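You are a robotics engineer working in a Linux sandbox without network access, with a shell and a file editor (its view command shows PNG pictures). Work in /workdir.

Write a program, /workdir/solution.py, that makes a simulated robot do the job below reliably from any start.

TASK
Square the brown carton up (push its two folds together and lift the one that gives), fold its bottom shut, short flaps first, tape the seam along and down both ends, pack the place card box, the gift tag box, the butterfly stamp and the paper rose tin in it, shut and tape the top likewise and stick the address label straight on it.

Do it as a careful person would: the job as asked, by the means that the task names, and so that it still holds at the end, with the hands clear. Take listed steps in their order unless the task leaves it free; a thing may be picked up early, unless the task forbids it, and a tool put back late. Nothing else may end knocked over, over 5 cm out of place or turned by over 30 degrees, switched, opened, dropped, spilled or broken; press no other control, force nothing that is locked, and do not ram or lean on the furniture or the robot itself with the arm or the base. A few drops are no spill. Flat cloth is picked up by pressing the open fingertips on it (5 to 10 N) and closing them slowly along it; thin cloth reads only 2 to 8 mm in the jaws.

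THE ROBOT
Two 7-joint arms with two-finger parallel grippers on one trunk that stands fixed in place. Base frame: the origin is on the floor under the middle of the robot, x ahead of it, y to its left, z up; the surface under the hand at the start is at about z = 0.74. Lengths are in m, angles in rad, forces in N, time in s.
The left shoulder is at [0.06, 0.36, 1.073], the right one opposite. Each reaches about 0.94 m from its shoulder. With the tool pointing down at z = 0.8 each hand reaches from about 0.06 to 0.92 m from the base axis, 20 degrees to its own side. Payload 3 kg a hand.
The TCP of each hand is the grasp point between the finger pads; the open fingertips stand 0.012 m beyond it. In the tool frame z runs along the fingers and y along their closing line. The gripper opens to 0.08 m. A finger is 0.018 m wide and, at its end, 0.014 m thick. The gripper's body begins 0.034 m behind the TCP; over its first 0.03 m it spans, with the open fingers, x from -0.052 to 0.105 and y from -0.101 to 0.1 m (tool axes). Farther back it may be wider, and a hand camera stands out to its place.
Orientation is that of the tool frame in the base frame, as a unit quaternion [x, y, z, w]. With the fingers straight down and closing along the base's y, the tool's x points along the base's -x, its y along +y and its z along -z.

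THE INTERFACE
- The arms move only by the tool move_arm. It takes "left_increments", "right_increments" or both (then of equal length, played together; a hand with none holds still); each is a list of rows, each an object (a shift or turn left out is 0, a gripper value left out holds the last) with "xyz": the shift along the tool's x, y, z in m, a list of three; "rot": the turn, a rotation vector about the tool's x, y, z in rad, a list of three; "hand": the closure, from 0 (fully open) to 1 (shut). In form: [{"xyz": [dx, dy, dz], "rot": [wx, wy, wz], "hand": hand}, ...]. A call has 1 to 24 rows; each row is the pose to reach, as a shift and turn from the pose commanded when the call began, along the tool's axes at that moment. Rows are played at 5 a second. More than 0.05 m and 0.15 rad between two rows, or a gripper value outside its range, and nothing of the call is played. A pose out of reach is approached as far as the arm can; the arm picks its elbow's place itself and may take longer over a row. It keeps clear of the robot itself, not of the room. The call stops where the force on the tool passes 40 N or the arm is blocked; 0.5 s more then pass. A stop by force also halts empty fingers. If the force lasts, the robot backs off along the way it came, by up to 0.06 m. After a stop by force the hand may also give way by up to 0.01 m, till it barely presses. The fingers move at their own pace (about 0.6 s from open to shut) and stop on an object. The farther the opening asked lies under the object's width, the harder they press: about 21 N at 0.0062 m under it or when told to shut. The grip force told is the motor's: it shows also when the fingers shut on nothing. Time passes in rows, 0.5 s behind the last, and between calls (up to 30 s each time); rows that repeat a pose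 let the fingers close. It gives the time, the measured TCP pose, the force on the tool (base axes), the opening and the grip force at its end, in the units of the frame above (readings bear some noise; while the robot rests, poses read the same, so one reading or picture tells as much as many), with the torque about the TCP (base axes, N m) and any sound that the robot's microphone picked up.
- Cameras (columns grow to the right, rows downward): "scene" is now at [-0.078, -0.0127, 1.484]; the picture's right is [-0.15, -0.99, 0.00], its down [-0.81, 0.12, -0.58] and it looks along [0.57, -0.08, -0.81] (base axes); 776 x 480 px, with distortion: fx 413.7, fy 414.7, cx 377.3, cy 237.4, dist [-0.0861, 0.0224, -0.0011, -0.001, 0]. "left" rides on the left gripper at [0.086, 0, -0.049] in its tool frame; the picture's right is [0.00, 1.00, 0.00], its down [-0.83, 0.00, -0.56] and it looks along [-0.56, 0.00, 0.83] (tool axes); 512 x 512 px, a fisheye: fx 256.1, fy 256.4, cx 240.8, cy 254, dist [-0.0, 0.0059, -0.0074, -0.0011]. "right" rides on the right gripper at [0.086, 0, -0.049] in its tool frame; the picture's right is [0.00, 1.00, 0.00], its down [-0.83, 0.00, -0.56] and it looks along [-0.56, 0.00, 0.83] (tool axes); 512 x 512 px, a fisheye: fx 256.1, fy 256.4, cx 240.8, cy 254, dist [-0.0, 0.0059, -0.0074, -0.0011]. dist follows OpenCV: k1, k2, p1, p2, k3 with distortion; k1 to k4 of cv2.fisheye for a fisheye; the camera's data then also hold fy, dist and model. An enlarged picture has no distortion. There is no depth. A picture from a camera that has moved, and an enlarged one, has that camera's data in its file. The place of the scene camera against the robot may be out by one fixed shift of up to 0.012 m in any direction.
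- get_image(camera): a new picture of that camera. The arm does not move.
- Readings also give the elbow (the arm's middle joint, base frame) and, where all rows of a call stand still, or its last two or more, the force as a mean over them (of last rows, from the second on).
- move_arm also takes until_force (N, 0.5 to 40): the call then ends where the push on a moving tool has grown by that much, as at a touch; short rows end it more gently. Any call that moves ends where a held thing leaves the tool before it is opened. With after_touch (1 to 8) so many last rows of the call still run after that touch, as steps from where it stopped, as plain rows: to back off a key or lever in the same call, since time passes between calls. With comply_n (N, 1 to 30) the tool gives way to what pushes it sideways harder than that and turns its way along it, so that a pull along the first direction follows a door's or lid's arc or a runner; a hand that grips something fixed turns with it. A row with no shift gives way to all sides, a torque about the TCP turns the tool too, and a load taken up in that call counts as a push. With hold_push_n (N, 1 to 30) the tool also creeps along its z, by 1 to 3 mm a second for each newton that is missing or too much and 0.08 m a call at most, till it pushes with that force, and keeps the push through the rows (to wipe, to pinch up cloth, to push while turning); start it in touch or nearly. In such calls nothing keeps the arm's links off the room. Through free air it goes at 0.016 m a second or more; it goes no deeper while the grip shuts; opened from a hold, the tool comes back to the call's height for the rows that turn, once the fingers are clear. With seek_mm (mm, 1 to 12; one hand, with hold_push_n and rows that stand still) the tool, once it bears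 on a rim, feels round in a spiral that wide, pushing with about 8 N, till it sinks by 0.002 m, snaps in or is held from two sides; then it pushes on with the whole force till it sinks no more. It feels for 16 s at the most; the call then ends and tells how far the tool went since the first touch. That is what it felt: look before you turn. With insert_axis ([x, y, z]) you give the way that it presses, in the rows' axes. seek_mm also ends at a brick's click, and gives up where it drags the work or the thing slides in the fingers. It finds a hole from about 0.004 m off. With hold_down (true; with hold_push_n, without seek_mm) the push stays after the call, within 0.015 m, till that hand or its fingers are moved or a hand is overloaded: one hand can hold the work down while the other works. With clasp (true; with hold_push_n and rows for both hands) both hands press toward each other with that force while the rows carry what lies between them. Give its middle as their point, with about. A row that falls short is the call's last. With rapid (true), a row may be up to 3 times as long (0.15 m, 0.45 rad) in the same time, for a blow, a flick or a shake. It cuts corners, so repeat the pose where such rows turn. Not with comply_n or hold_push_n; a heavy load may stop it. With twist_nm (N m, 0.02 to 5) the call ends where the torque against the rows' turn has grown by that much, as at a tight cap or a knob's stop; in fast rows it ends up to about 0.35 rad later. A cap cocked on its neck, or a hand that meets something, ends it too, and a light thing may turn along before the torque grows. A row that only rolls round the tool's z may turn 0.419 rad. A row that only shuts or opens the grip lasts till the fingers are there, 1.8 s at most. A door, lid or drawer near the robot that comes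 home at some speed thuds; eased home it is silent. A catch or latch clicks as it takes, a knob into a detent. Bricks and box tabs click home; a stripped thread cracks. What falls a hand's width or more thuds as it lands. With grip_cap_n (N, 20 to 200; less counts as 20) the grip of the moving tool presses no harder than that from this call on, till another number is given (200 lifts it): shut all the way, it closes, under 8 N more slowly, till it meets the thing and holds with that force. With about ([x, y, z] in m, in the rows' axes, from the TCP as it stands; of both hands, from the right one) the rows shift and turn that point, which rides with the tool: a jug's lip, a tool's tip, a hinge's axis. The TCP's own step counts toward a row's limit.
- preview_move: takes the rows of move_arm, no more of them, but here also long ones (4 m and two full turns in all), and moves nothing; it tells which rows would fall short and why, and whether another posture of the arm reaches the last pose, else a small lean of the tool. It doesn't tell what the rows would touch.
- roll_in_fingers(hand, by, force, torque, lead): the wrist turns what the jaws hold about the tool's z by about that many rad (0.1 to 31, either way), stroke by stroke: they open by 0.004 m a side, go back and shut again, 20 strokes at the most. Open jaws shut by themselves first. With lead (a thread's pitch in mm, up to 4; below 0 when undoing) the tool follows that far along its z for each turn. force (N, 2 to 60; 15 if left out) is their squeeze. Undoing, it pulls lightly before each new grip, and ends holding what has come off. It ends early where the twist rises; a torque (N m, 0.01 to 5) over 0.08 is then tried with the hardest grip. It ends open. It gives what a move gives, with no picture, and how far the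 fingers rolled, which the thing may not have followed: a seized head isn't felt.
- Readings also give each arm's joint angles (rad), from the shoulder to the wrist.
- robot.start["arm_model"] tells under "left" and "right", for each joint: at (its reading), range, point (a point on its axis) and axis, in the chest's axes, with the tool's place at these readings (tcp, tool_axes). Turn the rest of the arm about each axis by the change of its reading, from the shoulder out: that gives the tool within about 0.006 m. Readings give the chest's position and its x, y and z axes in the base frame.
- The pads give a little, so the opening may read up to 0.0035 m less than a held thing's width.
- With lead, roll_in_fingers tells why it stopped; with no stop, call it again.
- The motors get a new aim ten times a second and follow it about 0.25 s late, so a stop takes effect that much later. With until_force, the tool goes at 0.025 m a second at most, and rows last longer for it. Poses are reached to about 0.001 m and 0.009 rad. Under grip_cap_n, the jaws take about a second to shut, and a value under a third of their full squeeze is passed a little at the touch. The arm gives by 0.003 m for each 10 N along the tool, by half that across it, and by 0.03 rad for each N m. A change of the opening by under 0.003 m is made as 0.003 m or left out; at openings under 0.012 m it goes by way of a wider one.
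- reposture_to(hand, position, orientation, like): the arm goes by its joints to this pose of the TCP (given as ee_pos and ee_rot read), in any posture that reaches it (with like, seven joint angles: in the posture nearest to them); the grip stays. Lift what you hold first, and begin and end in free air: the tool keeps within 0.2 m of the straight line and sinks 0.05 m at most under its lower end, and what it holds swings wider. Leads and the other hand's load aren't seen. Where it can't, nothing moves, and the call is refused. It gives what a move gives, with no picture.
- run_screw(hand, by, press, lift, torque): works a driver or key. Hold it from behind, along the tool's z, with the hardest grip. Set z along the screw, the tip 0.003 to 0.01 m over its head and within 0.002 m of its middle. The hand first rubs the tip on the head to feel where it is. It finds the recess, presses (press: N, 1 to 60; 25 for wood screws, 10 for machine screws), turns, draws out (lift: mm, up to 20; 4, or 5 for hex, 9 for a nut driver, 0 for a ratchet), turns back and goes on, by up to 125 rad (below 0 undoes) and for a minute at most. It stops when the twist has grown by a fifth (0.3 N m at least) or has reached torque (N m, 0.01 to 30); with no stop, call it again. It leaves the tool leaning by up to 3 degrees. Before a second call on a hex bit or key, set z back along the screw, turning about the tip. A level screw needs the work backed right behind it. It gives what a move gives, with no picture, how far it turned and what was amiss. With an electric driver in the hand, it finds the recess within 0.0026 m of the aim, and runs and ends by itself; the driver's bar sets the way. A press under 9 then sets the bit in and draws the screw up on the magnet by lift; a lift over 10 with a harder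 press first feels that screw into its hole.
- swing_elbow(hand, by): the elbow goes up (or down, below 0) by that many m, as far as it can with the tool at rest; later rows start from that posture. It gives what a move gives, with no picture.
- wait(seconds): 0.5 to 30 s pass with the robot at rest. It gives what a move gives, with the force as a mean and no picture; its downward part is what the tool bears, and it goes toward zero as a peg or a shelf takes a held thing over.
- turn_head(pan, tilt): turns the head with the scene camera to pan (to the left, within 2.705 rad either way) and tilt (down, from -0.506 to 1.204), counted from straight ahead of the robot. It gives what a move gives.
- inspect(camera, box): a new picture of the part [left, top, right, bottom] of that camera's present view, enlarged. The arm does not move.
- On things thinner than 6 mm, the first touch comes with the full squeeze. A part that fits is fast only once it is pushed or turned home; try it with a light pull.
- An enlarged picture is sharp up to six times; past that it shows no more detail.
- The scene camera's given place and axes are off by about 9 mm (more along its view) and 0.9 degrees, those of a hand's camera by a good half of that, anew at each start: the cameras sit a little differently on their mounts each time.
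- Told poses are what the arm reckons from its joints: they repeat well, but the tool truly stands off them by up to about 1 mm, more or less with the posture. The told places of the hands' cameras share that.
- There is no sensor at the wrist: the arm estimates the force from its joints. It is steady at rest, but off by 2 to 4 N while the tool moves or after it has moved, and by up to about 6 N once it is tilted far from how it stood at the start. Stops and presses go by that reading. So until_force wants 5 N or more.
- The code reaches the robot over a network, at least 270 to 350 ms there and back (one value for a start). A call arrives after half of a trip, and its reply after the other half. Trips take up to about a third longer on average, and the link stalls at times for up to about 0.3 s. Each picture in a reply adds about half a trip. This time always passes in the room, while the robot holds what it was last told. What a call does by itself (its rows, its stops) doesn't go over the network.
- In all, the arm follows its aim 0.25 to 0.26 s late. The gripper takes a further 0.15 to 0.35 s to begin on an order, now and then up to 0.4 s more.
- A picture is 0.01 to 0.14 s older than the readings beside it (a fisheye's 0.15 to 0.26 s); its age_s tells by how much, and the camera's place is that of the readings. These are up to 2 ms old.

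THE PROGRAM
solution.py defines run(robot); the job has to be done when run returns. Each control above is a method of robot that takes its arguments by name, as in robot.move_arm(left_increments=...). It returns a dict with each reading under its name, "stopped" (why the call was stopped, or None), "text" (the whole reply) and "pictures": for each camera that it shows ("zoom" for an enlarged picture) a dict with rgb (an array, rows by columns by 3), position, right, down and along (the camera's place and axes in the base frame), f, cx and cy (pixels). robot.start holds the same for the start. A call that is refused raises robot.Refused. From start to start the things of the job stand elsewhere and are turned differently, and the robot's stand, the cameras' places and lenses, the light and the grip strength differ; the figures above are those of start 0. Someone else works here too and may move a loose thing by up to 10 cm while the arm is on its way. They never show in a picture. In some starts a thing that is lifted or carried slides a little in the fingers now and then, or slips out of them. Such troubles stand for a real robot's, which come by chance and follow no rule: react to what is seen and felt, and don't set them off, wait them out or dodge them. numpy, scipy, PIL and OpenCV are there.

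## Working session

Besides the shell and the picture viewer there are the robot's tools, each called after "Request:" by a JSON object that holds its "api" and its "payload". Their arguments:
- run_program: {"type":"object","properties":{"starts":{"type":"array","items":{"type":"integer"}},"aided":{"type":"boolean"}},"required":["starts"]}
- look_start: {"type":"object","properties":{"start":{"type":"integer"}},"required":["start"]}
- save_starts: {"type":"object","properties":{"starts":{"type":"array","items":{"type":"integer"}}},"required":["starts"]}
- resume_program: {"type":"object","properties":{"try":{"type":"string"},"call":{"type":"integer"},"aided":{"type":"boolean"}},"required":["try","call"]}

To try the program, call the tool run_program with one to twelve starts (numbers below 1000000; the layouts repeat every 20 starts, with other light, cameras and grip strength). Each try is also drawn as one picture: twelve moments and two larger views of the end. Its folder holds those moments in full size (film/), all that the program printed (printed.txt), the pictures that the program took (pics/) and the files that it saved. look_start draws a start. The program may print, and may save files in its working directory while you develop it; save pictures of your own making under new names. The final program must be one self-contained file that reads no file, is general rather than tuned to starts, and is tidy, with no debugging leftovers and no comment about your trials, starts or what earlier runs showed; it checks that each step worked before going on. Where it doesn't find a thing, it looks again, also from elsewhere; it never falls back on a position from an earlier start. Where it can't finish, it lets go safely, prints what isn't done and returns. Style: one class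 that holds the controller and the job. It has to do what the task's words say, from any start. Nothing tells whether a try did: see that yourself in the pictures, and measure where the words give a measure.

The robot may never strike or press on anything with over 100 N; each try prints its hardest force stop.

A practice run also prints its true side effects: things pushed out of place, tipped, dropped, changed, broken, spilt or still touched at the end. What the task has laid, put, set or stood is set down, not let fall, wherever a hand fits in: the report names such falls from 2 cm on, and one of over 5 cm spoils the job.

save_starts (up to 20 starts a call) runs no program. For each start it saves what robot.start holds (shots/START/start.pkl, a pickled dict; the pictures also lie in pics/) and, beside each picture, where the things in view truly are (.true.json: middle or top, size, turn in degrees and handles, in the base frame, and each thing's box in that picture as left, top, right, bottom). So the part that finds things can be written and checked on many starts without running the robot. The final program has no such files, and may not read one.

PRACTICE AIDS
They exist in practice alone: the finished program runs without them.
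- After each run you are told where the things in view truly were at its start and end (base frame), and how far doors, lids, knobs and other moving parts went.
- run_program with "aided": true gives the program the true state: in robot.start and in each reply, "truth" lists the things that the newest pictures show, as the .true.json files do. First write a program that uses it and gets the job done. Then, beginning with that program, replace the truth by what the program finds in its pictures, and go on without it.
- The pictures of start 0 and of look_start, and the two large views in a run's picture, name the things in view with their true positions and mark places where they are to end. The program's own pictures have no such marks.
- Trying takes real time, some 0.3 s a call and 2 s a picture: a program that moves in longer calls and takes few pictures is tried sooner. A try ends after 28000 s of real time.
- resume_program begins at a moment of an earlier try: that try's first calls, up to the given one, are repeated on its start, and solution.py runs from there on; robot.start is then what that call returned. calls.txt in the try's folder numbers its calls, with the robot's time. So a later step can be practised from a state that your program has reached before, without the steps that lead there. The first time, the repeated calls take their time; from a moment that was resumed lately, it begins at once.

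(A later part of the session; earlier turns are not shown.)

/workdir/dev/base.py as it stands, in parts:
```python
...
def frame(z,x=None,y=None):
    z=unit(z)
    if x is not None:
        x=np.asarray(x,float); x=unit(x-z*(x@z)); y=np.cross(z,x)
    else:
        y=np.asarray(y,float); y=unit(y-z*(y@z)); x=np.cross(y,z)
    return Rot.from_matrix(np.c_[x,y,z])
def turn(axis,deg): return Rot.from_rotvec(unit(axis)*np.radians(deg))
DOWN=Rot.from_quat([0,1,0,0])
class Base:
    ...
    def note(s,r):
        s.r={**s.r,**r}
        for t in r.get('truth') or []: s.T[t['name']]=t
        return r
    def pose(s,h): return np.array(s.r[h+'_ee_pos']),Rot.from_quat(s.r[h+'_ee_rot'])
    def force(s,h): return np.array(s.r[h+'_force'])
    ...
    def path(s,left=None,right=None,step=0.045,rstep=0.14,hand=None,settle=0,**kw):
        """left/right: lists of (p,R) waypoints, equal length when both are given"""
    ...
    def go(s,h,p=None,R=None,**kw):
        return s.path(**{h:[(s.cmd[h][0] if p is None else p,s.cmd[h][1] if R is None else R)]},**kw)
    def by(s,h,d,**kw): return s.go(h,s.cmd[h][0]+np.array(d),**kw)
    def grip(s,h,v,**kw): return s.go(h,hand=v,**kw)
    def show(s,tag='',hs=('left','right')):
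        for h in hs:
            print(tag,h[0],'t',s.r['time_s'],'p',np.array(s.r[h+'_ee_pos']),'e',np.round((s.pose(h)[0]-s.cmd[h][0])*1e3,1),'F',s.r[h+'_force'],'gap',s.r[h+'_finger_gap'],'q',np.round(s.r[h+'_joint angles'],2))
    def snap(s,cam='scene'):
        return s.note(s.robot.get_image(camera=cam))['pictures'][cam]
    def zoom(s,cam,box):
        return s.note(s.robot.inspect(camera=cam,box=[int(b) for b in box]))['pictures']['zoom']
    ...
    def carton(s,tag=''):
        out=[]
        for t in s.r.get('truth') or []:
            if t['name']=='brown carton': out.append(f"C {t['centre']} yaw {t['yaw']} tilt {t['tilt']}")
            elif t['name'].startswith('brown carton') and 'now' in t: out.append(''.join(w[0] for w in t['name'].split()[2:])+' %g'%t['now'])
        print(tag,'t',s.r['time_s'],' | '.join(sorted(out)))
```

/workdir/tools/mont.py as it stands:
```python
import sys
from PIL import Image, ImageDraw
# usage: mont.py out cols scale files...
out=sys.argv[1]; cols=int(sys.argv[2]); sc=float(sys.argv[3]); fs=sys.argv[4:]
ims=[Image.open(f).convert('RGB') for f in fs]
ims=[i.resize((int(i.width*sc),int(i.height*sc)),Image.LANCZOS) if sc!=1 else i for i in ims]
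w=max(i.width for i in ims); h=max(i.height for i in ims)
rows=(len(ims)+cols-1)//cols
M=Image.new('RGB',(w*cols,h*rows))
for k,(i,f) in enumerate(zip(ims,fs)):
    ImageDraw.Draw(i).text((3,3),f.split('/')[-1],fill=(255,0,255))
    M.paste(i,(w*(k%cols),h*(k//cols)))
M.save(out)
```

Request:
{"api": "run_program", "payload": {"starts": [7], "aided": true}}

```text
start 7: the program ran to its end; ended at 22 s after 15 calls; force stops 0; side effects: carton is still touched; carton back is still touched; carton left is still touched; picture: runs/007_start7/film.png
truly, at the start (base frame, m): brown carton middle [0.51, 0.07, 0.742], turned -90.0 degrees; place card box middle [0.523, 0.368, 0.762], turned 101.0 degrees; brown carton inside top [0.465, 0.07, 0.818], turned -90.0 degrees; gift tag box middle [0.502, 0.46, 0.76], turned 101.0 degrees; butterfly stamp middle [0.653, 0.393, 0.759], turned 106.0 degrees; paper rose tin middle [0.635, 0.486, 0.762], turned 101.0 degrees; address label middle [0.544, -0.435, 0.815], turned -90.0 degrees; carton leaflet middle [0.83, -0.02, 0.873], turned -90.0 degrees; brown carton back top flap middle [0.599, -0.08, 0.751], turned to 0.0 degrees (shut 90.0, open 0.0); brown carton back wall middle [0.51, -0.08, 0.751], turned to 178.0 degrees (shut 90.0, open 0.0); red parcel tape gun middle [0.53, -0.29, 0.769], turned 0.0 degrees; order board middle [0.575, 0.426, 0.743], turned 101.0 degrees; brown carton front top flap middle [0.599, 0.07, 0.742], turned to 0.0 degrees (shut 90.0, open 0.0); brown carton back bottom flap middle [0.421, -0.08, 0.751], turned to 0.0 degrees (shut 90.0, open 0.0); brown carton left top flap middle [0.595, 0.105, 0.748], turned to 0.0 degrees (shut 90.0, open 0.0); brown carton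 left bottom flap middle [0.425, 0.105, 0.748], turned to 0.0 degrees (shut 90.0, open 0.0)
truly, at the end (base frame, m): brown carton middle [0.51, 0.07, 0.762], turned -90.0 degrees; place card box middle [0.523, 0.368, 0.762], turned 101.0 degrees; brown carton inside top [0.466, 0.064, 0.838], turned -90.0 degrees; gift tag box middle [0.502, 0.46, 0.76], turned 101.0 degrees; butterfly stamp middle [0.653, 0.393, 0.759], turned 106.0 degrees; paper rose tin middle [0.635, 0.486, 0.762], turned 101.0 degrees; address label middle [0.544, -0.435, 0.815], turned -90.0 degrees; brown carton left wall middle [0.51, 0.104, 0.771], turned to 2.0 degrees (shut 90.0, open 0.0); red parcel tape gun middle [0.53, -0.29, 0.769], turned 0.0 degrees; brown carton back wall middle [0.51, -0.08, 0.759], turned to 178.0 degrees (shut 90.0, open 0.0); brown carton left bottom flap middle [0.425, 0.105, 0.771], turned to 0.0 degrees (shut 90.0, open 0.0); brown carton left top flap middle [0.595, 0.104, 0.771], turned to 0.0 degrees (shut 90.0, open 0.0); brown carton back top flap middle [0.599, -0.08, 0.759], turned to 0.0 degrees (shut 90.0, open 0.0); brown carton back bottom flap middle [0.421, -0.08, 0.759], turned to 0.0 degrees (shut 90.0, open 0.0); brown carton front bottom flap middle [0.421, 0.07, 0.762], turned to 0.0 degrees (shut 90.0, open 0.0); brown carton front top flap middle [0.599, 0.07, 0.762], turned to 0.0 degrees (shut 90.0, open 0.0)
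truly, parts that move: brown carton back top flap turns from 90 (shut) to 0 (open) degrees: 0 at the start, 0 to 0 on the way, 0 at the end; brown carton back wall turns from 90 (shut) to 0 (open) degrees: 178 at the start, 178 to 178 on the way, 178 at the end; brown carton front top flap turns from 90 (shut) to 0 (open) degrees: 0 at the start, 0 to 0 on the way, 0 at the end; brown carton back bottom flap turns from 90 (shut) to 0 (open) degrees: 0 at the start, 0 to 0 on the way, 0 at the end; brown carton left top flap turns from 90 (shut) to 0 (open) degrees: 0 at the start, 0 to 0 on the way, 0 at the end; brown carton left bottom flap turns from 90 (shut) to 0 (open) degrees: 0 at the start, 0 to 0 on the way, 0 at the end; brown carton left wall turns from 90 (shut) to 0 (open) degrees: 2 at the start, 2 to 2 on the way, 2 at the end; brown carton front bottom flap turns from 90 (shut) to 0 (open) degrees: 0 at the start, 0 to 0 on the way, 0 at the end
0 L [0.189  0.7539] [ 0.7  1.6 -1.9] R [-0.1992  0.7534] [-0.5 -0.6  0.7] t 9.9 C [0.51, 0.07, 0.742] yaw -90.0 tilt 0 | bbf 0 | btf 0 | bw 178 | fbf 0 | ftf 0 | lbf 0 | ltf 0 | lw 2
0.002 L [0.1889 0.7538] [-0.2  7.1 -0.8] R [-0.1991  0.7534] [-0.4 -6.1  1. ] t 10.9 C [0.51, 0.07, 0.742] yaw -90.0 tilt 0 | bbf 0 | btf 0 | bw 178 | fbf 0 | ftf 0 | lbf 0 | ltf 0 | lw 2
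0.004 L [0.189  0.7538] [ 1.  10.4 -0.5] R [-0.199   0.7534] [-0.2 -9.6  1.8] t 11.9 C [0.51, 0.07, 0.742] yaw -90.0 tilt 0 | bbf 0 | btf 0 | bw 178 | fbf 0 | ftf 0 | lbf 0 | ltf 0 | lw 2
0.006 L [0.1888 0.7538] [-0.2 15.2  1.1] R [-0.1991  0.7533] [ -0.5 -14.9   3. ] t 12.9 C [0.51, 0.07, 0.742] yaw -90.0 tilt 0 | bbf 0 | btf 0 | bw 178 | fbf 0 | ftf 0 | lbf 0 | ltf 0 | lw 2
0.008 L [0.1889 0.7538] [ 0.9 19.9  2. ] R [-0.1989  0.7533] [ -0.2 -20.3   3.7] t 13.9 C [0.51, 0.07, 0.742] yaw -90.0 tilt 0 | bbf 0 | btf 0 | bw 178 | fbf 0 | ftf 0 | lbf 0 | ltf 0 | lw 2
0.01 L [0.1888 0.7538] [ 0.5 26.3  3.2] R [-0.1989  0.7533] [ -0.7 -23.3   4.8] t 14.9 C [0.51, 0.07, 0.742] yaw -90.0 tilt 0 | bbf 0 | btf 0 | bw 178 | fbf 0 | ftf 0 | lbf 0 | ltf 0 | lw 2
0.012 L [0.1887 0.7539] [ 0.1 30.1  3.8] R [-0.1989  0.7533] [ -1.6 -29.8   5.7] t 15.9 C [0.51, 0.07, 0.742] yaw -90.0 tilt 0 | bbf 0 | btf 0 | bw 178 | fbf 0 | ftf 0 | lbf 0 | ltf 0 | lw 2
0.002 L [0.1889 0.7551] [ 1.5 15.5 -1.8] R [-0.199   0.7529] [ -0.1 -14.7   1.8] t 17.1 C [0.51, 0.07, 0.742] yaw -90.0 tilt 0 | bbf 0 | btf 0 | bw 178 | fbf 0 | ftf 0 | lbf 0 | ltf 0 | lw 2
0.005 L [0.1892 0.7572] [ 0.4 15.  -2.5] R [-0.1989  0.7529] [ -0.3 -14.6   2.1] t 18.2 C [0.51, 0.07, 0.744] yaw -90.0 tilt 1 | bbf 0 | btf 0 | bw 178 | fbf 0 | ftf 0 | lbf 0 | ltf 0 | lw 2
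0.01 L [0.1889 0.7619] [ 0.8 15.  -2.5] R [-0.1989  0.7529] [ -0.3 -14.9   2. ] t 19.3 C [0.51, 0.07, 0.747] yaw -90.0 tilt 1 | bbf 0 | btf 0 | bw 178 | fbf 0 | ftf 0 | lbf 0 | ltf 0 | lw 2
0.02 L [0.1887 0.7724] [ 0.1 15.8 -2.7] R [-0.1989  0.7529] [ -0.6 -14.8   2. ] t 20.6 C [0.51, 0.07, 0.755] yaw -90.0 tilt 3 | bbf 0 | btf 0 | bw 178 | fbf 0 | ftf 0 | lbf 0 | ltf 0 | lw 2
0.03 L [0.1882 0.7825] [ 0.7 15.3 -1.5] R [-0.1989  0.7527] [ -0.6 -15.    1.7] t 21.8 C [0.51, 0.07, 0.762] yaw -90.0 tilt 5 | bbf 0 | btf 0 | bw 178 | fbf 0 | ftf 0 | lbf 0 | ltf 0 | lw 2
```

```bash
cd /workdir; cat $(ls -d runs/* | tail -1)/printed.txt | cut -c1-200
```

```text
0 L [0.189  0.7539] [ 0.7  1.6 -1.9] R [-0.1992  0.7534] [-0.5 -0.6  0.7] t 9.9 C [0.51, 0.07, 0.742] yaw -90.0 tilt 0 | bbf 0 | btf 0 | bw 178 | fbf 0 | ftf 0 | lbf 0 | ltf 0 | lw 2
0.002 L [0.1889 0.7538] [-0.2  7.1 -0.8] R [-0.1991  0.7534] [-0.4 -6.1  1. ] t 10.9 C [0.51, 0.07, 0.742] yaw -90.0 tilt 0 | bbf 0 | btf 0 | bw 178 | fbf 0 | ftf 0 | lbf 0 | ltf 0 | lw 2
0.004 L [0.189  0.7538] [ 1.  10.4 -0.5] R [-0.199   0.7534] [-0.2 -9.6  1.8] t 11.9 C [0.51, 0.07, 0.742] yaw -90.0 tilt 0 | bbf 0 | btf 0 | bw 178 | fbf 0 | ftf 0 | lbf 0 | ltf 0 | lw 2
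0.006 L [0.1888 0.7538] [-0.2 15.2  1.1] R [-0.1991  0.7533] [ -0.5 -14.9   3. ] t 12.9 C [0.51, 0.07, 0.742] yaw -90.0 tilt 0 | bbf 0 | btf 0 | bw 178 | fbf 0 | ftf 0 | lbf 0 | ltf 0 | lw 2
0.008 L [0.1889 0.7538] [ 0.9 19.9  2. ] R [-0.1989  0.7533] [ -0.2 -20.3   3.7] t 13.9 C [0.51, 0.07, 0.742] yaw -90.0 tilt 0 | bbf 0 | btf 0 | bw 178 | fbf 0 | ftf 0 | lbf 0 | ltf 0 | lw 2
0.01 L [0.1888 0.7538] [ 0.5 26.3  3.2] R [-0.1989  0.7533] [ -0.7 -23.3   4.8] t 14.9 C [0.51, 0.07, 0.742] yaw -90.0 tilt 0 | bbf 0 | btf 0 | bw 178 | fbf 0 | ftf 0 | lbf 0 | ltf 0 | lw 2
0.012 L [0.1887 0.7539] [ 0.1 30.1  3.8] R [-0.1989  0.7533] [ -1.6 -29.8   5.7] t 15.9 C [0.51, 0.07, 0.742] yaw -90.0 tilt 0 | bbf 0 | btf 0 | bw 178 | fbf 0 | ftf 0 | lbf 0 | ltf 0 | lw 2
0.002 L [0.1889 0.7551] [ 1.5 15.5 -1.8] R [-0.199   0.7529] [ -0.1 -14.7   1.8] t 17.1 C [0.51, 0.07, 0.742] yaw -90.0 tilt 0 | bbf 0 | btf 0 | bw 178 | fbf 0 | ftf 0 | lbf 0 | ltf 0 | lw 2
0.005 L [0.1892 0.7572] [ 0.4 15.  -2.5] R [-0.1989  0.7529] [ -0.3 -14.6   2.1] t 18.2 C [0.51, 0.07, 0.744] yaw -90.0 tilt 1 | bbf 0 | btf 0 | bw 178 | fbf 0 | ftf 0 | lbf 0 | ltf 0 | lw 2
0.01 L [0.1889 0.7619] [ 0.8 15.  -2.5] R [-0.1989  0.7529] [ -0.3 -14.9   2. ] t 19.3 C [0.51, 0.07, 0.747] yaw -90.0 tilt 1 | bbf 0 | btf 0 | bw 178 | fbf 0 | ftf 0 | lbf 0 | ltf 0 | lw 2
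0.02 L [0.1887 0.7724] [ 0.1 15.8 -2.7] R [-0.1989  0.7529] [ -0.6 -14.8   2. ] t 20.6 C [0.51, 0.07, 0.755] yaw -90.0 tilt 3 | bbf 0 | btf 0 | bw 178 | fbf 0 | ftf 0 | lbf 0 | ltf 0 | lw 2
0.03 L [0.1882 0.7825] [ 0.7 15.3 -1.5] R [-0.1989  0.7527] [ -0.6 -15.    1.7] t 21.8 C [0.51, 0.07, 0.762] yaw -90.0 tilt 5 | bbf 0 | btf 0 | bw 178 | fbf 0 | ftf 0 | lbf 0 | ltf 0 | lw 2
```

```bash
cd /workdir; cat > dev/e3.py <<'EOF'
def run(robot):
    s=Base(robot)
    Rr=turn(X,8)*frame(-Z,x=Y); Rl=turn(X,-8)*frame(-Z,x=-Y)
    E=np.array([0.0088,0,0.0123])
    cx=0.51; yl=0.18; yr=-0.19
    def L(y,z): return (np.array([cx,y,z])-Rl.apply(E),Rl)
    def R(y,z): return (np.array([cx,y,z])-Rr.apply(E),Rr)
    s.path(left=[([cx,0.3,1.0],Rl),L(yl+0.01,0.8)],right=[([cx,-0.3,1.05],DOWN),R(yr-0.008,0.9)],hand={'left':0.4,'right':0.4})
    zl,zr=0.743,0.7485
    s.path(left=[L(yl+0.008,zl)],right=[R(yr-0.008,zr)],step=0.02)
    s.snap()
    def rep(tag): print(tag,'L',(s.pose('left')[0]+Rl.apply(E))[1:],s.force('left'),'R',(s.pose('right')[0]+Rr.apply(E))[1:],s.force('right'),end=''); s.carton()
    for d in (0,0.002,0.004,0.006,0.008,0.010):
        s.path(left=[L(yl-d,zl)],right=[R(yr+d,zr)],step=0.005); rep(d)
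    for dz in (0.002,0.005,0.01,0.02,0.03,0.05):
        s.path(left=[L(yl-d,zl)],right=[R(yr+d,zr+dz)],step=0.005); rep(dz)
EOF
cat dev/base.py dev/e3.py > solution.py
```

```text
(no output)
```

Request:
{"api": "run_program", "payload": {"starts": [7], "aided": true}}

```text
start 7: the program ran to its end; ended at 22 s after 15 calls; force stops 0; side effects: carton right is still touched; carton back is still touched; carton left is still touched; picture: runs/008_start7/film.png
truly, at the start (base frame, m): brown carton middle [0.51, 0.07, 0.742], turned -90.0 degrees; place card box middle [0.523, 0.368, 0.762], turned 101.0 degrees; brown carton inside top [0.465, 0.07, 0.818], turned -90.0 degrees; gift tag box middle [0.502, 0.46, 0.76], turned 101.0 degrees; butterfly stamp middle [0.653, 0.393, 0.759], turned 106.0 degrees; paper rose tin middle [0.635, 0.486, 0.762], turned 101.0 degrees; address label middle [0.544, -0.435, 0.815], turned -90.0 degrees; carton leaflet middle [0.83, -0.02, 0.873], turned -90.0 degrees; brown carton back top flap middle [0.599, -0.08, 0.751], turned to 0.0 degrees (shut 90.0, open 0.0); brown carton back wall middle [0.51, -0.08, 0.751], turned to 178.0 degrees (shut 90.0, open 0.0); red parcel tape gun middle [0.53, -0.29, 0.769], turned 0.0 degrees; order board middle [0.575, 0.426, 0.743], turned 101.0 degrees; brown carton front top flap middle [0.599, 0.07, 0.742], turned to 0.0 degrees (shut 90.0, open 0.0); brown carton back bottom flap middle [0.421, -0.08, 0.751], turned to 0.0 degrees (shut 90.0, open 0.0); brown carton left top flap middle [0.595, 0.105, 0.748], turned to 0.0 degrees (shut 90.0, open 0.0); brown carton left bottom flap middle [0.425, 0.105, 0.748], turned to 0.0 degrees (shut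 90.0, open 0.0)
truly, at the end (base frame, m): brown carton middle [0.511, 0.064, 0.742], turned -90.0 degrees; place card box middle [0.523, 0.368, 0.762], turned 101.0 degrees; brown carton inside top [0.467, 0.064, 0.818], turned -90.0 degrees; gift tag box middle [0.502, 0.46, 0.76], turned 101.0 degrees; butterfly stamp middle [0.653, 0.393, 0.759], turned 106.0 degrees; paper rose tin middle [0.635, 0.486, 0.762], turned 101.0 degrees; address label middle [0.544, -0.435, 0.815], turned -90.0 degrees; brown carton left wall middle [0.512, 0.105, 0.773], turned to 22.0 degrees (shut 90.0, open 0.0); red parcel tape gun middle [0.53, -0.291, 0.769], turned 0.0 degrees; brown carton left bottom flap middle [0.427, 0.105, 0.773], turned to 0.0 degrees (shut 90.0, open 0.0); brown carton left top flap middle [0.596, 0.105, 0.773], turned to 0.0 degrees (shut 90.0, open 0.0); brown carton back wall middle [0.511, -0.075, 0.802], turned to 158.0 degrees (shut 90.0, open 0.0); brown carton right bottom flap middle [0.427, -0.116, 0.77], turned to -0.0 degrees (shut 90.0, open 0.0); brown carton back bottom flap middle [0.423, -0.075, 0.802], turned to 0.0 degrees (shut 90.0, open 0.0); brown carton back top flap middle [0.6, -0.075, 0.802], turned to 0.0 degrees (shut 90.0, open 0.0); brown carton front bottom flap middle [0.423, 0.064, 0.742], turned to 0.0 degrees (shut 90.0, open 0.0)
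truly, parts that move: brown carton back top flap turns from 90 (shut) to 0 (open) degrees: 0 at the start, 0 to 0 on the way, 0 at the end; brown carton back wall turns from 90 (shut) to 0 (open) degrees: 178 at the start, 158 to 178 on the way, 158 at the end; brown carton front top flap turns from 90 (shut) to 0 (open) degrees: 0 at the start, 0 to 0 on the way, 0 at the end; brown carton back bottom flap turns from 90 (shut) to 0 (open) degrees: 0 at the start, 0 to 0 on the way, 0 at the end; brown carton left top flap turns from 90 (shut) to 0 (open) degrees: 0 at the start, 0 to 0 on the way, 0 at the end; brown carton left bottom flap turns from 90 (shut) to 0 (open) degrees: 0 at the start, 0 to 0 on the way, 0 at the end; brown carton left wall turns from 90 (shut) to 0 (open) degrees: 2 at the start, 2 to 22 on the way, 22 at the end; brown carton front bottom flap turns from 90 (shut) to 0 (open) degrees: 0 at the start, 0 to 0 on the way, 0 at the end
0 L [0.1802 0.7435] [-0.2  0.3 -1.7] R [-0.1902  0.7488] [0.  0.4 1.1] t 9.7 C [0.51, 0.07, 0.742] yaw -90.0 tilt 0 | bbf 0 | btf 0 | bw 178 | fbf 0 | ftf 0 | lbf 0 | ltf 0 | lw 2
0.002 L [0.1799 0.7436] [-0.7  4.7 -1.6] R [-0.1901  0.749 ] [-0.2 -3.8  1. ] t 10.7 C [0.51, 0.07, 0.742] yaw -90.0 tilt 0 | bbf 0 | btf 0 | bw 178 | fbf 0 | ftf 0 | lbf 0 | ltf 0 | lw 2
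0.004 L [0.1796 0.7436] [-0.5  9.4 -0.8] R [-0.19    0.7491] [-0.2 -9.2  1.6] t 11.7 C [0.511, 0.07, 0.742] yaw -90.0 tilt 0 | bbf 0 | btf 0 | bw 178 | fbf 0 | ftf 0 | lbf 0 | ltf 0 | lw 2
0.006 L [0.1795 0.7438] [-0.8 15.5 -0.3] R [-0.1897  0.7486] [ -0.2 -14.4   3.7] t 12.7 C [0.511, 0.07, 0.742] yaw -90.0 tilt 0 | bbf 0 | btf 0 | bw 178 | fbf 0 | ftf 0 | lbf 0 | ltf 0 | lw 2
0.008 L [0.1794 0.7436] [-1.9 21.   1.7] R [-0.1896  0.7488] [ -0.1 -20.    2.6] t 13.8 C [0.511, 0.07, 0.742] yaw -90.0 tilt 0 | bbf 0 | btf 0 | bw 178 | fbf 0 | ftf 0 | lbf 0 | ltf 0 | lw 2
0.01 L [0.1794 0.7436] [-2.1 25.7  2.9] R [-0.1894  0.7488] [ -0.6 -25.1   2.1] t 14.8 C [0.511, 0.07, 0.742] yaw -90.0 tilt 0 | bbf 0 | btf 0 | bw 178 | fbf 0 | ftf 0 | lbf 0 | ltf 0 | lw 2
0.002 L [0.1793 0.7436] [-1.9 25.6  2.2] R [-0.1896  0.7498] [ -0.5 -25.2   1.1] t 15.8 C [0.511, 0.07, 0.742] yaw -90.0 tilt 0 | bbf 0 | btf 0 | bw 177.7 | fbf 0 | ftf 0 | lbf 0 | ltf 0 | lw 2.3
0.005 L [0.1793 0.7436] [-1.8 25.7  2.3] R [-0.1894  0.7529] [ -0.8 -25.1   1.2] t 16.9 C [0.511, 0.07, 0.742] yaw -90.0 tilt 0 | bbf 0 | btf 0 | bw 176.4 | fbf 0 | ftf 0 | lbf 0 | ltf 0 | lw 3.6
0.01 L [0.1793 0.7436] [-1.9 25.   2.3] R [-0.1891  0.7586] [ -1.3 -23.1   1.4] t 17.9 C [0.511, 0.07, 0.742] yaw -90.0 tilt 0 | bbf 0 | btf 0 | bw 174.4 | fbf 0 | ftf 0 | lbf 0 | ltf 0 | lw 5.6
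0.02 L [0.1789 0.7435] [-1.5 24.5  2.4] R [-0.1882  0.7687] [  0.2 -22.1   2.7] t 19.1 C [0.512, 0.069, 0.742] yaw -90.0 tilt 0 | bbf 0 | btf 0 | bw 170.4 | fbf 0 | ftf 0 | lbf 0 | ltf 0 | lw 9.7
0.03 L [0.1778 0.7437] [-0.6 21.9  1.2] R [-0.1871  0.7791] [  0.  -19.2   3. ] t 20.3 C [0.512, 0.068, 0.742] yaw -90.0 tilt 0 | bbf 0 | btf 0 | bw 166.2 | fbf 0 | ftf 0 | lbf 0 | ltf 0 | lw 13.8
0.05 L [0.1748 0.7433] [ 0.5 13.9  0.8] R [-0.1846  0.7997] [  0.9 -11.4   3.3] t 21.9 C [0.511, 0.064, 0.742] yaw -90.0 tilt 0 | bbf 0 | btf 0 | bw 158 | fbf 0 | ftf 0 | lbf 0 | ltf 0 | lw 22
```

```bash
cd /workdir; cat > dev/e3.py <<'EOF'
def run(robot):
    s=Base(robot)
    E=np.array([0.0088,0,0.0123])
    cx=0.51; yl=0.18; yr=-0.19
    def L(y,z,t=8):
        Rl=turn(X,-t)*frame(-Z,x=-Y); return (np.array([cx,y,z])-Rl.apply(E),Rl)
    def R(y,z,t=8):
        Rr=turn(X,t)*frame(-Z,x=Y); return (np.array([cx,y,z])-Rr.apply(E),Rr)
    s.path(left=[([cx,0.3,1.0],L(0,0)[1]),L(yl+0.01,0.8)],right=[([cx,-0.3,1.05],DOWN),R(yr-0.008,0.9)],hand={'left':0.4,'right':0.4})
    zl,zr=0.743,0.7485
    s.path(left=[L(yl+0.008,zl)],right=[R(yr-0.008,zr)],step=0.02)
    s.snap()
    def rep(tag): print(tag,'L',(s.pose('left')[0]+s.pose('left')[1].apply(E))[1:],s.force('left'),'R',(s.pose('right')[0]+s.pose('right')[1].apply(E))[1:],s.force('right'),end=''); s.carton()
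    def arc(a,d=0,t=8,out=0):
        A=np.radians(a); return R(-0.04-(0.15+out)*np.cos(A)+d,0.743+(0.15+out)*np.sin(A),t)
    s.path(left=[L(yl-0.01,zl)],right=[R(yr+0.01,zr)],step=0.005); rep('push')
    s.path(left=[L(yl-d,zl) for d in (0.01,0.007,0.004,0.002)],right=[arc(a,d) for a,d in ((6,0.01),(12,0.007),(20,0.004),(30,0.002))],step=0.005); rep(30)
    def wall(a,r,t):
        A=np.radians(a); return L(yl-r*np.cos(A)+0.003*np.sin(A),0.743+r*np.sin(A)+0.003*np.cos(A),t)
    s.path(left=[L(yl,0.7445,12)],right=[arc(40,0.001)],step=0.01); rep(40)
    s.go('right',*arc(30,0),step=0.005); rep('back30')
    s.go('right',*arc(15,0),step=0.005); rep('back15')
    s.path(right=[arc(25),arc(35),arc(45)],step=0.01); rep(45)
    s.path(left=[wall(45,0.015,35),wall(45,0.04,62)],right=[arc(45),arc(45,-0.003,15)],step=0.01); rep('lift')
    for a in (60,75,90,100):
        s.path(left=[wall(a,0.04,65)],right=[arc(a,-0.003,15+(a-45)/2,-0.002)],step=0.01); rep(a)
    for a in (90,80,70,60,50):
        s.path(left=[wall(100,0.04,65)],right=[arc(a,-0.003,40,-0.01)],step=0.01); rep(a)
    s.note(robot.wait(seconds=5)); rep('wait')
    s.note(robot.wait(seconds=20)); rep('wait')
    s.snap()
EOF
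cat dev/base.py dev/e3.py > solution.py
```

```text
(no output)
```

Request:
{"api": "run_program", "payload": {"starts": [7], "aided": true}}

```text
start 7: the program ran to its end; ended at 66 s after 22 calls; force stops 0; side effects: none; picture: runs/009_start7/film.png
truly, at the start (base frame, m): brown carton middle [0.51, 0.07, 0.742], turned -90.0 degrees; place card box middle [0.523, 0.368, 0.762], turned 101.0 degrees; brown carton inside top [0.465, 0.07, 0.818], turned -90.0 degrees; gift tag box middle [0.502, 0.46, 0.76], turned 101.0 degrees; butterfly stamp middle [0.653, 0.393, 0.759], turned 106.0 degrees; paper rose tin middle [0.635, 0.486, 0.762], turned 101.0 degrees; address label middle [0.544, -0.435, 0.815], turned -90.0 degrees; carton leaflet middle [0.83, -0.02, 0.873], turned -90.0 degrees; brown carton back top flap middle [0.599, -0.08, 0.751], turned to 0.0 degrees (shut 90.0, open 0.0); brown carton back wall middle [0.51, -0.08, 0.751], turned to 178.0 degrees (shut 90.0, open 0.0); red parcel tape gun middle [0.53, -0.29, 0.769], turned 0.0 degrees; order board middle [0.575, 0.426, 0.743], turned 101.0 degrees; brown carton front top flap middle [0.599, 0.07, 0.742], turned to 0.0 degrees (shut 90.0, open 0.0); brown carton back bottom flap middle [0.421, -0.08, 0.751], turned to 0.0 degrees (shut 90.0, open 0.0); brown carton left top flap middle [0.595, 0.105, 0.748], turned to 0.0 degrees (shut 90.0, open 0.0); brown carton left bottom flap middle [0.425, 0.105, 0.748], turned to 0.0 degrees (shut 90.0, open 0.0)
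truly, at the end (base frame, m): brown carton middle [0.511, 0.094, 0.742], turned -90.0 degrees; place card box middle [0.523, 0.368, 0.762], turned 101.0 degrees; brown carton inside top [0.466, 0.094, 0.818], turned -90.0 degrees; gift tag box middle [0.502, 0.46, 0.76], turned 101.0 degrees; butterfly stamp middle [0.653, 0.393, 0.759], turned 106.0 degrees; paper rose tin middle [0.635, 0.486, 0.762], turned 101.0 degrees; address label middle [0.544, -0.435, 0.815], turned -90.0 degrees; brown carton left wall middle [0.511, 0.15, 0.796], turned to 42.3 degrees (shut 90.0, open 0.0); brown carton right wall middle [0.511, -0.072, 0.793], turned to 42.3 degrees (shut 90.0, open 0.0); brown carton left bottom flap middle [0.426, 0.15, 0.796], turned to 0.0 degrees (shut 90.0, open 0.0); brown carton left top flap middle [0.596, 0.15, 0.796], turned to 0.0 degrees (shut 90.0, open 0.0); brown carton right bottom flap middle [0.427, -0.073, 0.793], turned to -0.0 degrees (shut 90.0, open 0.0); brown carton right top flap middle [0.596, -0.072, 0.793], turned to -0.0 degrees (shut 90.0, open 0.0); brown carton back wall middle [0.511, -0.017, 0.846], turned to 137.7 degrees (shut 90.0, open 0.0); brown carton front bottom flap middle [0.422, 0.094, 0.742], turned to 0.1 degrees (shut 90.0, open 0.0); brown carton front top flap middle [0.6, 0.095, 0.742], turned to 0.0 degrees (shut 90.0, open 0.0)
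truly, parts that move: brown carton back top flap turns from 90 (shut) to 0 (open) degrees: 0 at the start, 0 to 0 on the way, 0 at the end; brown carton back wall turns from 90 (shut) to 0 (open) degrees: 178 at the start, 80.9 to 178 on the way, 137.7 at the end; brown carton front top flap turns from 90 (shut) to 0 (open) degrees: 0 at the start, 0 to 0 on the way, 0 at the end; brown carton back bottom flap turns from 90 (shut) to 0 (open) degrees: 0 at the start, 0 to 0 on the way, 0 at the end; brown carton left top flap turns from 90 (shut) to 0 (open) degrees: 0 at the start, 0 to 0 on the way, 0 at the end; brown carton left bottom flap turns from 90 (shut) to 0 (open) degrees: 0 at the start, 0 to 0 on the way, 0 at the end; brown carton left wall turns from 90 (shut) to 0 (open) degrees: 2 at the start, 2 to 99.1 on the way, 42.3 at the end; brown carton front bottom flap turns from 90 (shut) to 0 (open) degrees: 0 at the start, 0 to 0.1 on the way, 0.1 at the end
444] [-0.3  1.8 -2.2] R [-0.1465  0.85  ] [ 0.7 -2.6  2.1] t 22.9 C [0.511, 0.069, 0.742] yaw -90.0 tilt 0 | bbf 0 | btf 0 | bw 134.6 | fbf 0 | ftf 0 | lbf 0 | ltf 0 | lw 45.4
lift L [0.1634 0.7763] [ 3.7 21.4 -1.2] R [-0.1535  0.8545] [  0.  -14.1  14.2] t 25.1 C [0.513, 0.056, 0.758] yaw -90.0 tilt 9 | bbf 0 | btf 0 | bw 123.4 | fbf 0 | ftf 0 | lbf 0 | ltf 0 | lw 56.6
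60 L [0.1636 0.7802] [ 3.6  1.2 -3.7] R [-0.1192  0.8778] [-0.5 -8.5 14.8] t 26.8 C [0.511, 0.056, 0.76] yaw -90.0 tilt 10 | bbf 0 | btf 0 | bw 106.7 | fbf 0 | ftf 0 | lbf 0 | ltf 0 | lw 73.2
75 L [0.1724 0.7828] [ 2.7 -0.5 -3.6] R [-0.0825  0.8892] [-1.5 -3.2  8.2] t 28.4 C [0.51, 0.065, 0.761] yaw -90.0 tilt 10 | bbf 0 | btf 0 | bw 94.5 | fbf 0 | ftf 0 | lbf 0 | ltf 0 | lw 85.5
90 L [0.1826 0.7827] [ 1.  -1.7 -2.7] R [-0.0437  0.8951] [ 0.9 -1.7  9.9] t 30.1 C [0.511, 0.074, 0.762] yaw -90.0 tilt 11 | bbf 0 | btf 0 | bw 82.7 | fbf 0 | ftf 0 | lbf 0 | ltf 0 | lw 97.2
100 L [0.1915 0.7826] [ 1.9  3.1 -0.9] R [-0.017   0.8934] [-1.  -0.7  8.9] t 31.7 C [0.511, 0.072, 0.742] yaw -90.0 tilt 0 | bbf 0 | btf 0 | bw 80.9 | fbf 0.1 | ftf 0 | lbf 0 | ltf 0 | lw 99.1
90 L [0.1896 0.7828] [ 2.6  0.  -0.1] R [-0.043   0.8832] [-1.1  0.9 -0.6] t 33.1 C [0.511, 0.078, 0.746] yaw -90.0 tilt 2 | bbf 0 | btf 0 | bw 95.5 | fbf 0.1 | ftf 0 | lbf 0 | ltf 0 | lw 84.5
80 L [0.1895 0.7828] [2.6 0.2 0.1] R [-0.0672  0.8812] [-1.9  0.6 -0.6] t 34.5 C [0.511, 0.087, 0.742] yaw -90.0 tilt 0 | bbf 0 | btf 0 | bw 106.3 | fbf 0.1 | ftf 0 | lbf 0 | ltf 0 | lw 73.7
70 L [0.1894 0.7827] [ 2.7 -0.4 -0.2] R [-0.0905  0.8749] [-0.9  1.8  0.3] t 35.9 C [0.511, 0.094, 0.742] yaw -90.0 tilt 0 | bbf 0 | btf 0 | bw 119.7 | fbf 0.1 | ftf 0 | lbf 0 | ltf 0 | lw 60.3
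60 L [0.1895 0.7828] [ 2.3 -0.6  0.2] R [-0.1126  0.8643] [-1.9  0.7  0.8] t 37.4 C [0.511, 0.094, 0.742] yaw -90.0 tilt 0 | bbf 0 | btf 0 | bw 137.6 | fbf 0.1 | ftf 0 | lbf 0 | ltf 0 | lw 42.4
50 L [0.1894 0.7827] [ 2.4 -0.6  0.2] R [-0.1327  0.8505] [-2.1  0.8  0.5] t 38.8 C [0.511, 0.094, 0.742] yaw -90.0 tilt 0 | bbf 0 | btf 0 | bw 137.7 | fbf 0.1 | ftf 0 | lbf 0 | ltf 0 | lw 42.3
wait L [0.1894 0.7828] [ 2.4 -0.6  0.3] R [-0.1327  0.8504] [-2.2  0.6  0.5] t 44.6 C [0.511, 0.094, 0.742] yaw -90.0 tilt 0 | bbf 0 | btf 0 | bw 137.7 | fbf 0.1 | ftf 0 | lbf 0 | ltf 0 | lw 42.3
wait L [0.1894 0.7828] [ 2.4 -0.7  0.4] R [-0.1327  0.8504] [-2.1  0.9  0.4] t 65.4 C [0.511, 0.094, 0.742] yaw -90.0 tilt 0 | bbf 0 | btf 0 | bw 137.7 | fbf 0.1 | ftf 0 | lbf 0 | ltf 0 | lw 42.3
```

```bash
cd /workdir; head -7 runs/009_start7/printed.txt | cut -c1-200; python3 tools/mont.py /tmp/a.png 2 1 runs/009_start7/film/0[579]*.png runs/009_start7/film/11*.png
```

```text
push L [0.1796 0.7436] [-2.  25.7 -0.1] R [-0.1897  0.7476] [  0.3 -24.6   1.1] t 10.1 C [0.511, 0.07, 0.742] yaw -90.0 tilt 0 | bbf 0 | btf 0 | bw 177.9 | fbf 0 | ftf 0 | lbf 0 | ltf 0 | lw 2.1
30 L [0.1804 0.7433] [-0.3  7.9 -1.9] R [-0.1702  0.8182] [-0.3 -7.3  1.5] t 14.5 C [0.511, 0.07, 0.742] yaw -90.0 tilt 0 | bbf 0 | btf 0 | bw 150.2 | fbf 0 | ftf 0 | lbf 0 | ltf 0 | lw 29.8
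40 L [0.181  0.7448] [-0.2  2.7 -1.9] R [-0.1553  0.8394] [ 0.1 -3.8  2.1] t 15.9 C [0.511, 0.07, 0.742] yaw -90.0 tilt 0 | bbf 0 | btf 0 | bw 140 | fbf 0 | ftf 0 | lbf 0 | ltf 0 | lw 40
back30 L [0.1804 0.7449] [-0.3  1.3 -1.4] R [-0.1709  0.8176] [-0.3 -1.8  0.5] t 17.9 C [0.511, 0.07, 0.742] yaw -90.0 tilt 0 | bbf 0 | btf 0 | bw 150.1 | fbf 0 | ftf 0 | lbf 0 | ltf 0 | lw 29.9
back15 L [0.1805 0.7449] [-0.5  0.9 -0.7] R [-0.185   0.7816] [ 0.  -2.   1.7] t 20.3 C [0.511, 0.07, 0.742] yaw -90.0 tilt 0 | bbf 0 | btf 0 | bw 165.1 | fbf 0 | ftf 0 | lbf 0 | ltf 0 | lw 14.9
45 L [0.1807 0.7444] [-0.3  1.8 -2.2] R [-0.1465  0.85  ] [ 0.7 -2.6  2.1] t 22.9 C [0.511, 0.069, 0.742] yaw -90.0 tilt 0 | bbf 0 | btf 0 | bw 134.6 | fbf 0 | ftf 0 | lbf 0 | ltf 0 | lw 45.4
lift L [0.1634 0.7763] [ 3.7 21.4 -1.2] R [-0.1535  0.8545] [  0.  -14.1  14.2] t 25.1 C [0.513, 0.056, 0.758] yaw -90.0 tilt 9 | bbf 0 | btf 0 | bw 123.4 | fbf 0 | ftf 0 | lbf 0 | ltf 0 | lw 56.6
```

View /tmp/a.png

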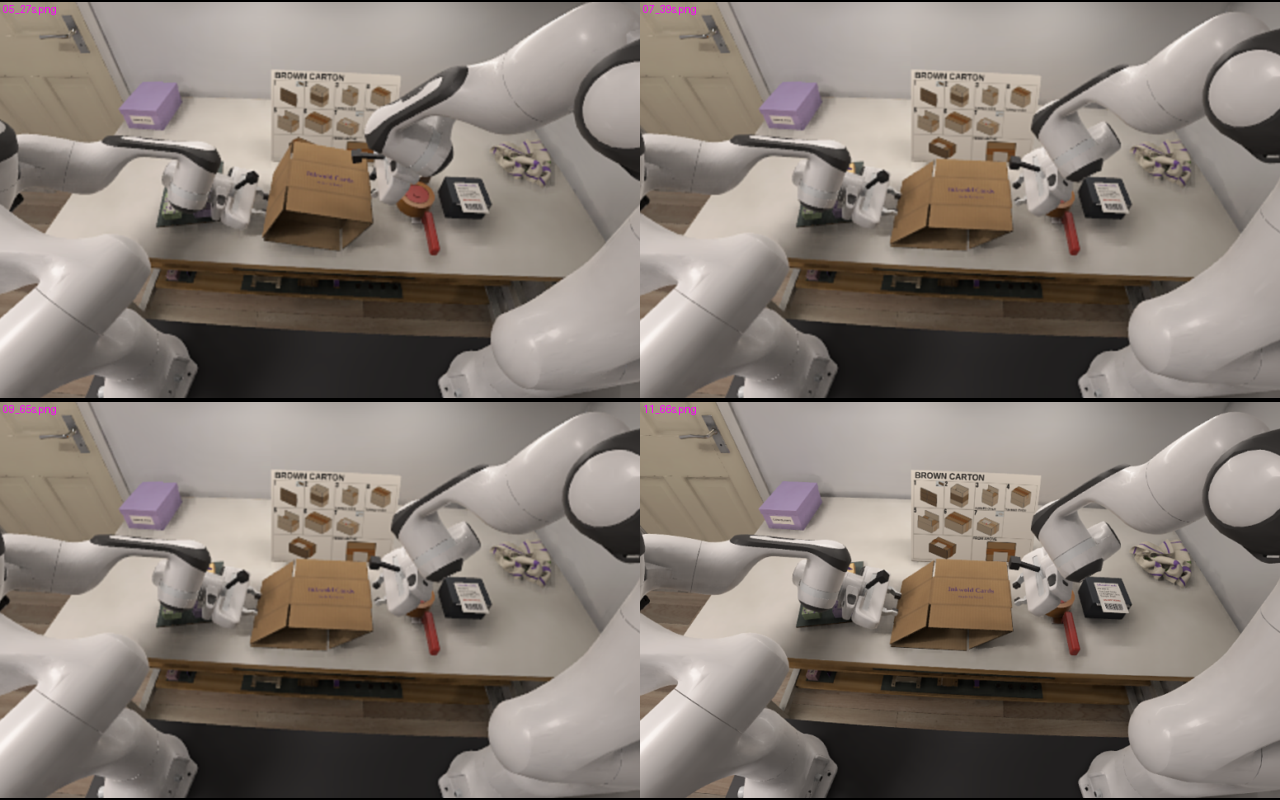

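```bash
cd /workdir
cat > dev/e5.py <<'EOF'
def run(robot):
    s=Base(robot)
    H=np.array([0.436,-0.307,0.769]); ag=0.055
    def gun(tag):
        for t in s.r['truth']:
            if 'tape' in t['name']: print(tag,t)
    s.go('right',[0.5,-0.31,1.05],DOWN)
    s.go('right',H+[ag,0,0.08],DOWN,hand=0.3); s.go('right',H+[ag,0,0.0],step=0.02)
    s.grip('right',1,settle=3); print(s.r['text'])
    s.grip('right',1,settle=5,grip_cap_n=200); print(s.r['right_gripper_force'],s.r['right_finger_gap'])
    s.snap(); gun('gripped'); print(robot.wait(seconds=1)['right_force'])
    s.by('right',[0,0,0.1],step=0.01); gun('lifted'); r=s.note(robot.wait(seconds=2)); print(r['right_force'],r['right_ft_torque'],r['right_finger_gap']); gun('w')
    s.snap('right')
    ROLLER=np.array([-(0.2357-ag),-0.0314,0])
    def G(p,lean):
        R=turn(X,-lean)*frame(X,x=Z)
        return np.array(p)-R.apply(ROLLER),R
    s.by('right',[0,0,0.15])
    s.path(right=[G([0.51,-0.15,0.85],25)]); s.show(hs=['right']); s.snap(); gun('up')
    s.path(right=[G([0.51,-0.15,0.775],25)],step=0.02)
    s.path(right=[G([0.51,-0.15,0.75],25)],step=0.001,until_force=5); s.show('touch',hs=['right']); gun('touch')
    s.zoom('scene',[330,150,530,330])
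    p=s.pose('right')[0]+s.pose('right')[1].apply(ROLLER); print(p)
    for y in (0,0.005,0.01,0.02,0.04,0.06,0.08,0.1):
        s.path(right=[G([0.51,-0.15+y,p[2]-0.003],25)],step=0.005); s.show(y,hs=['right']); print(s.r['right_ft_torque'])
    gun('end'); s.zoom('scene',[330,150,530,330])
    print([t['name'] for t in s.r['truth']])
EOF
cat dev/base.py dev/e5.py > solution.py
```

```text
(no output)
```

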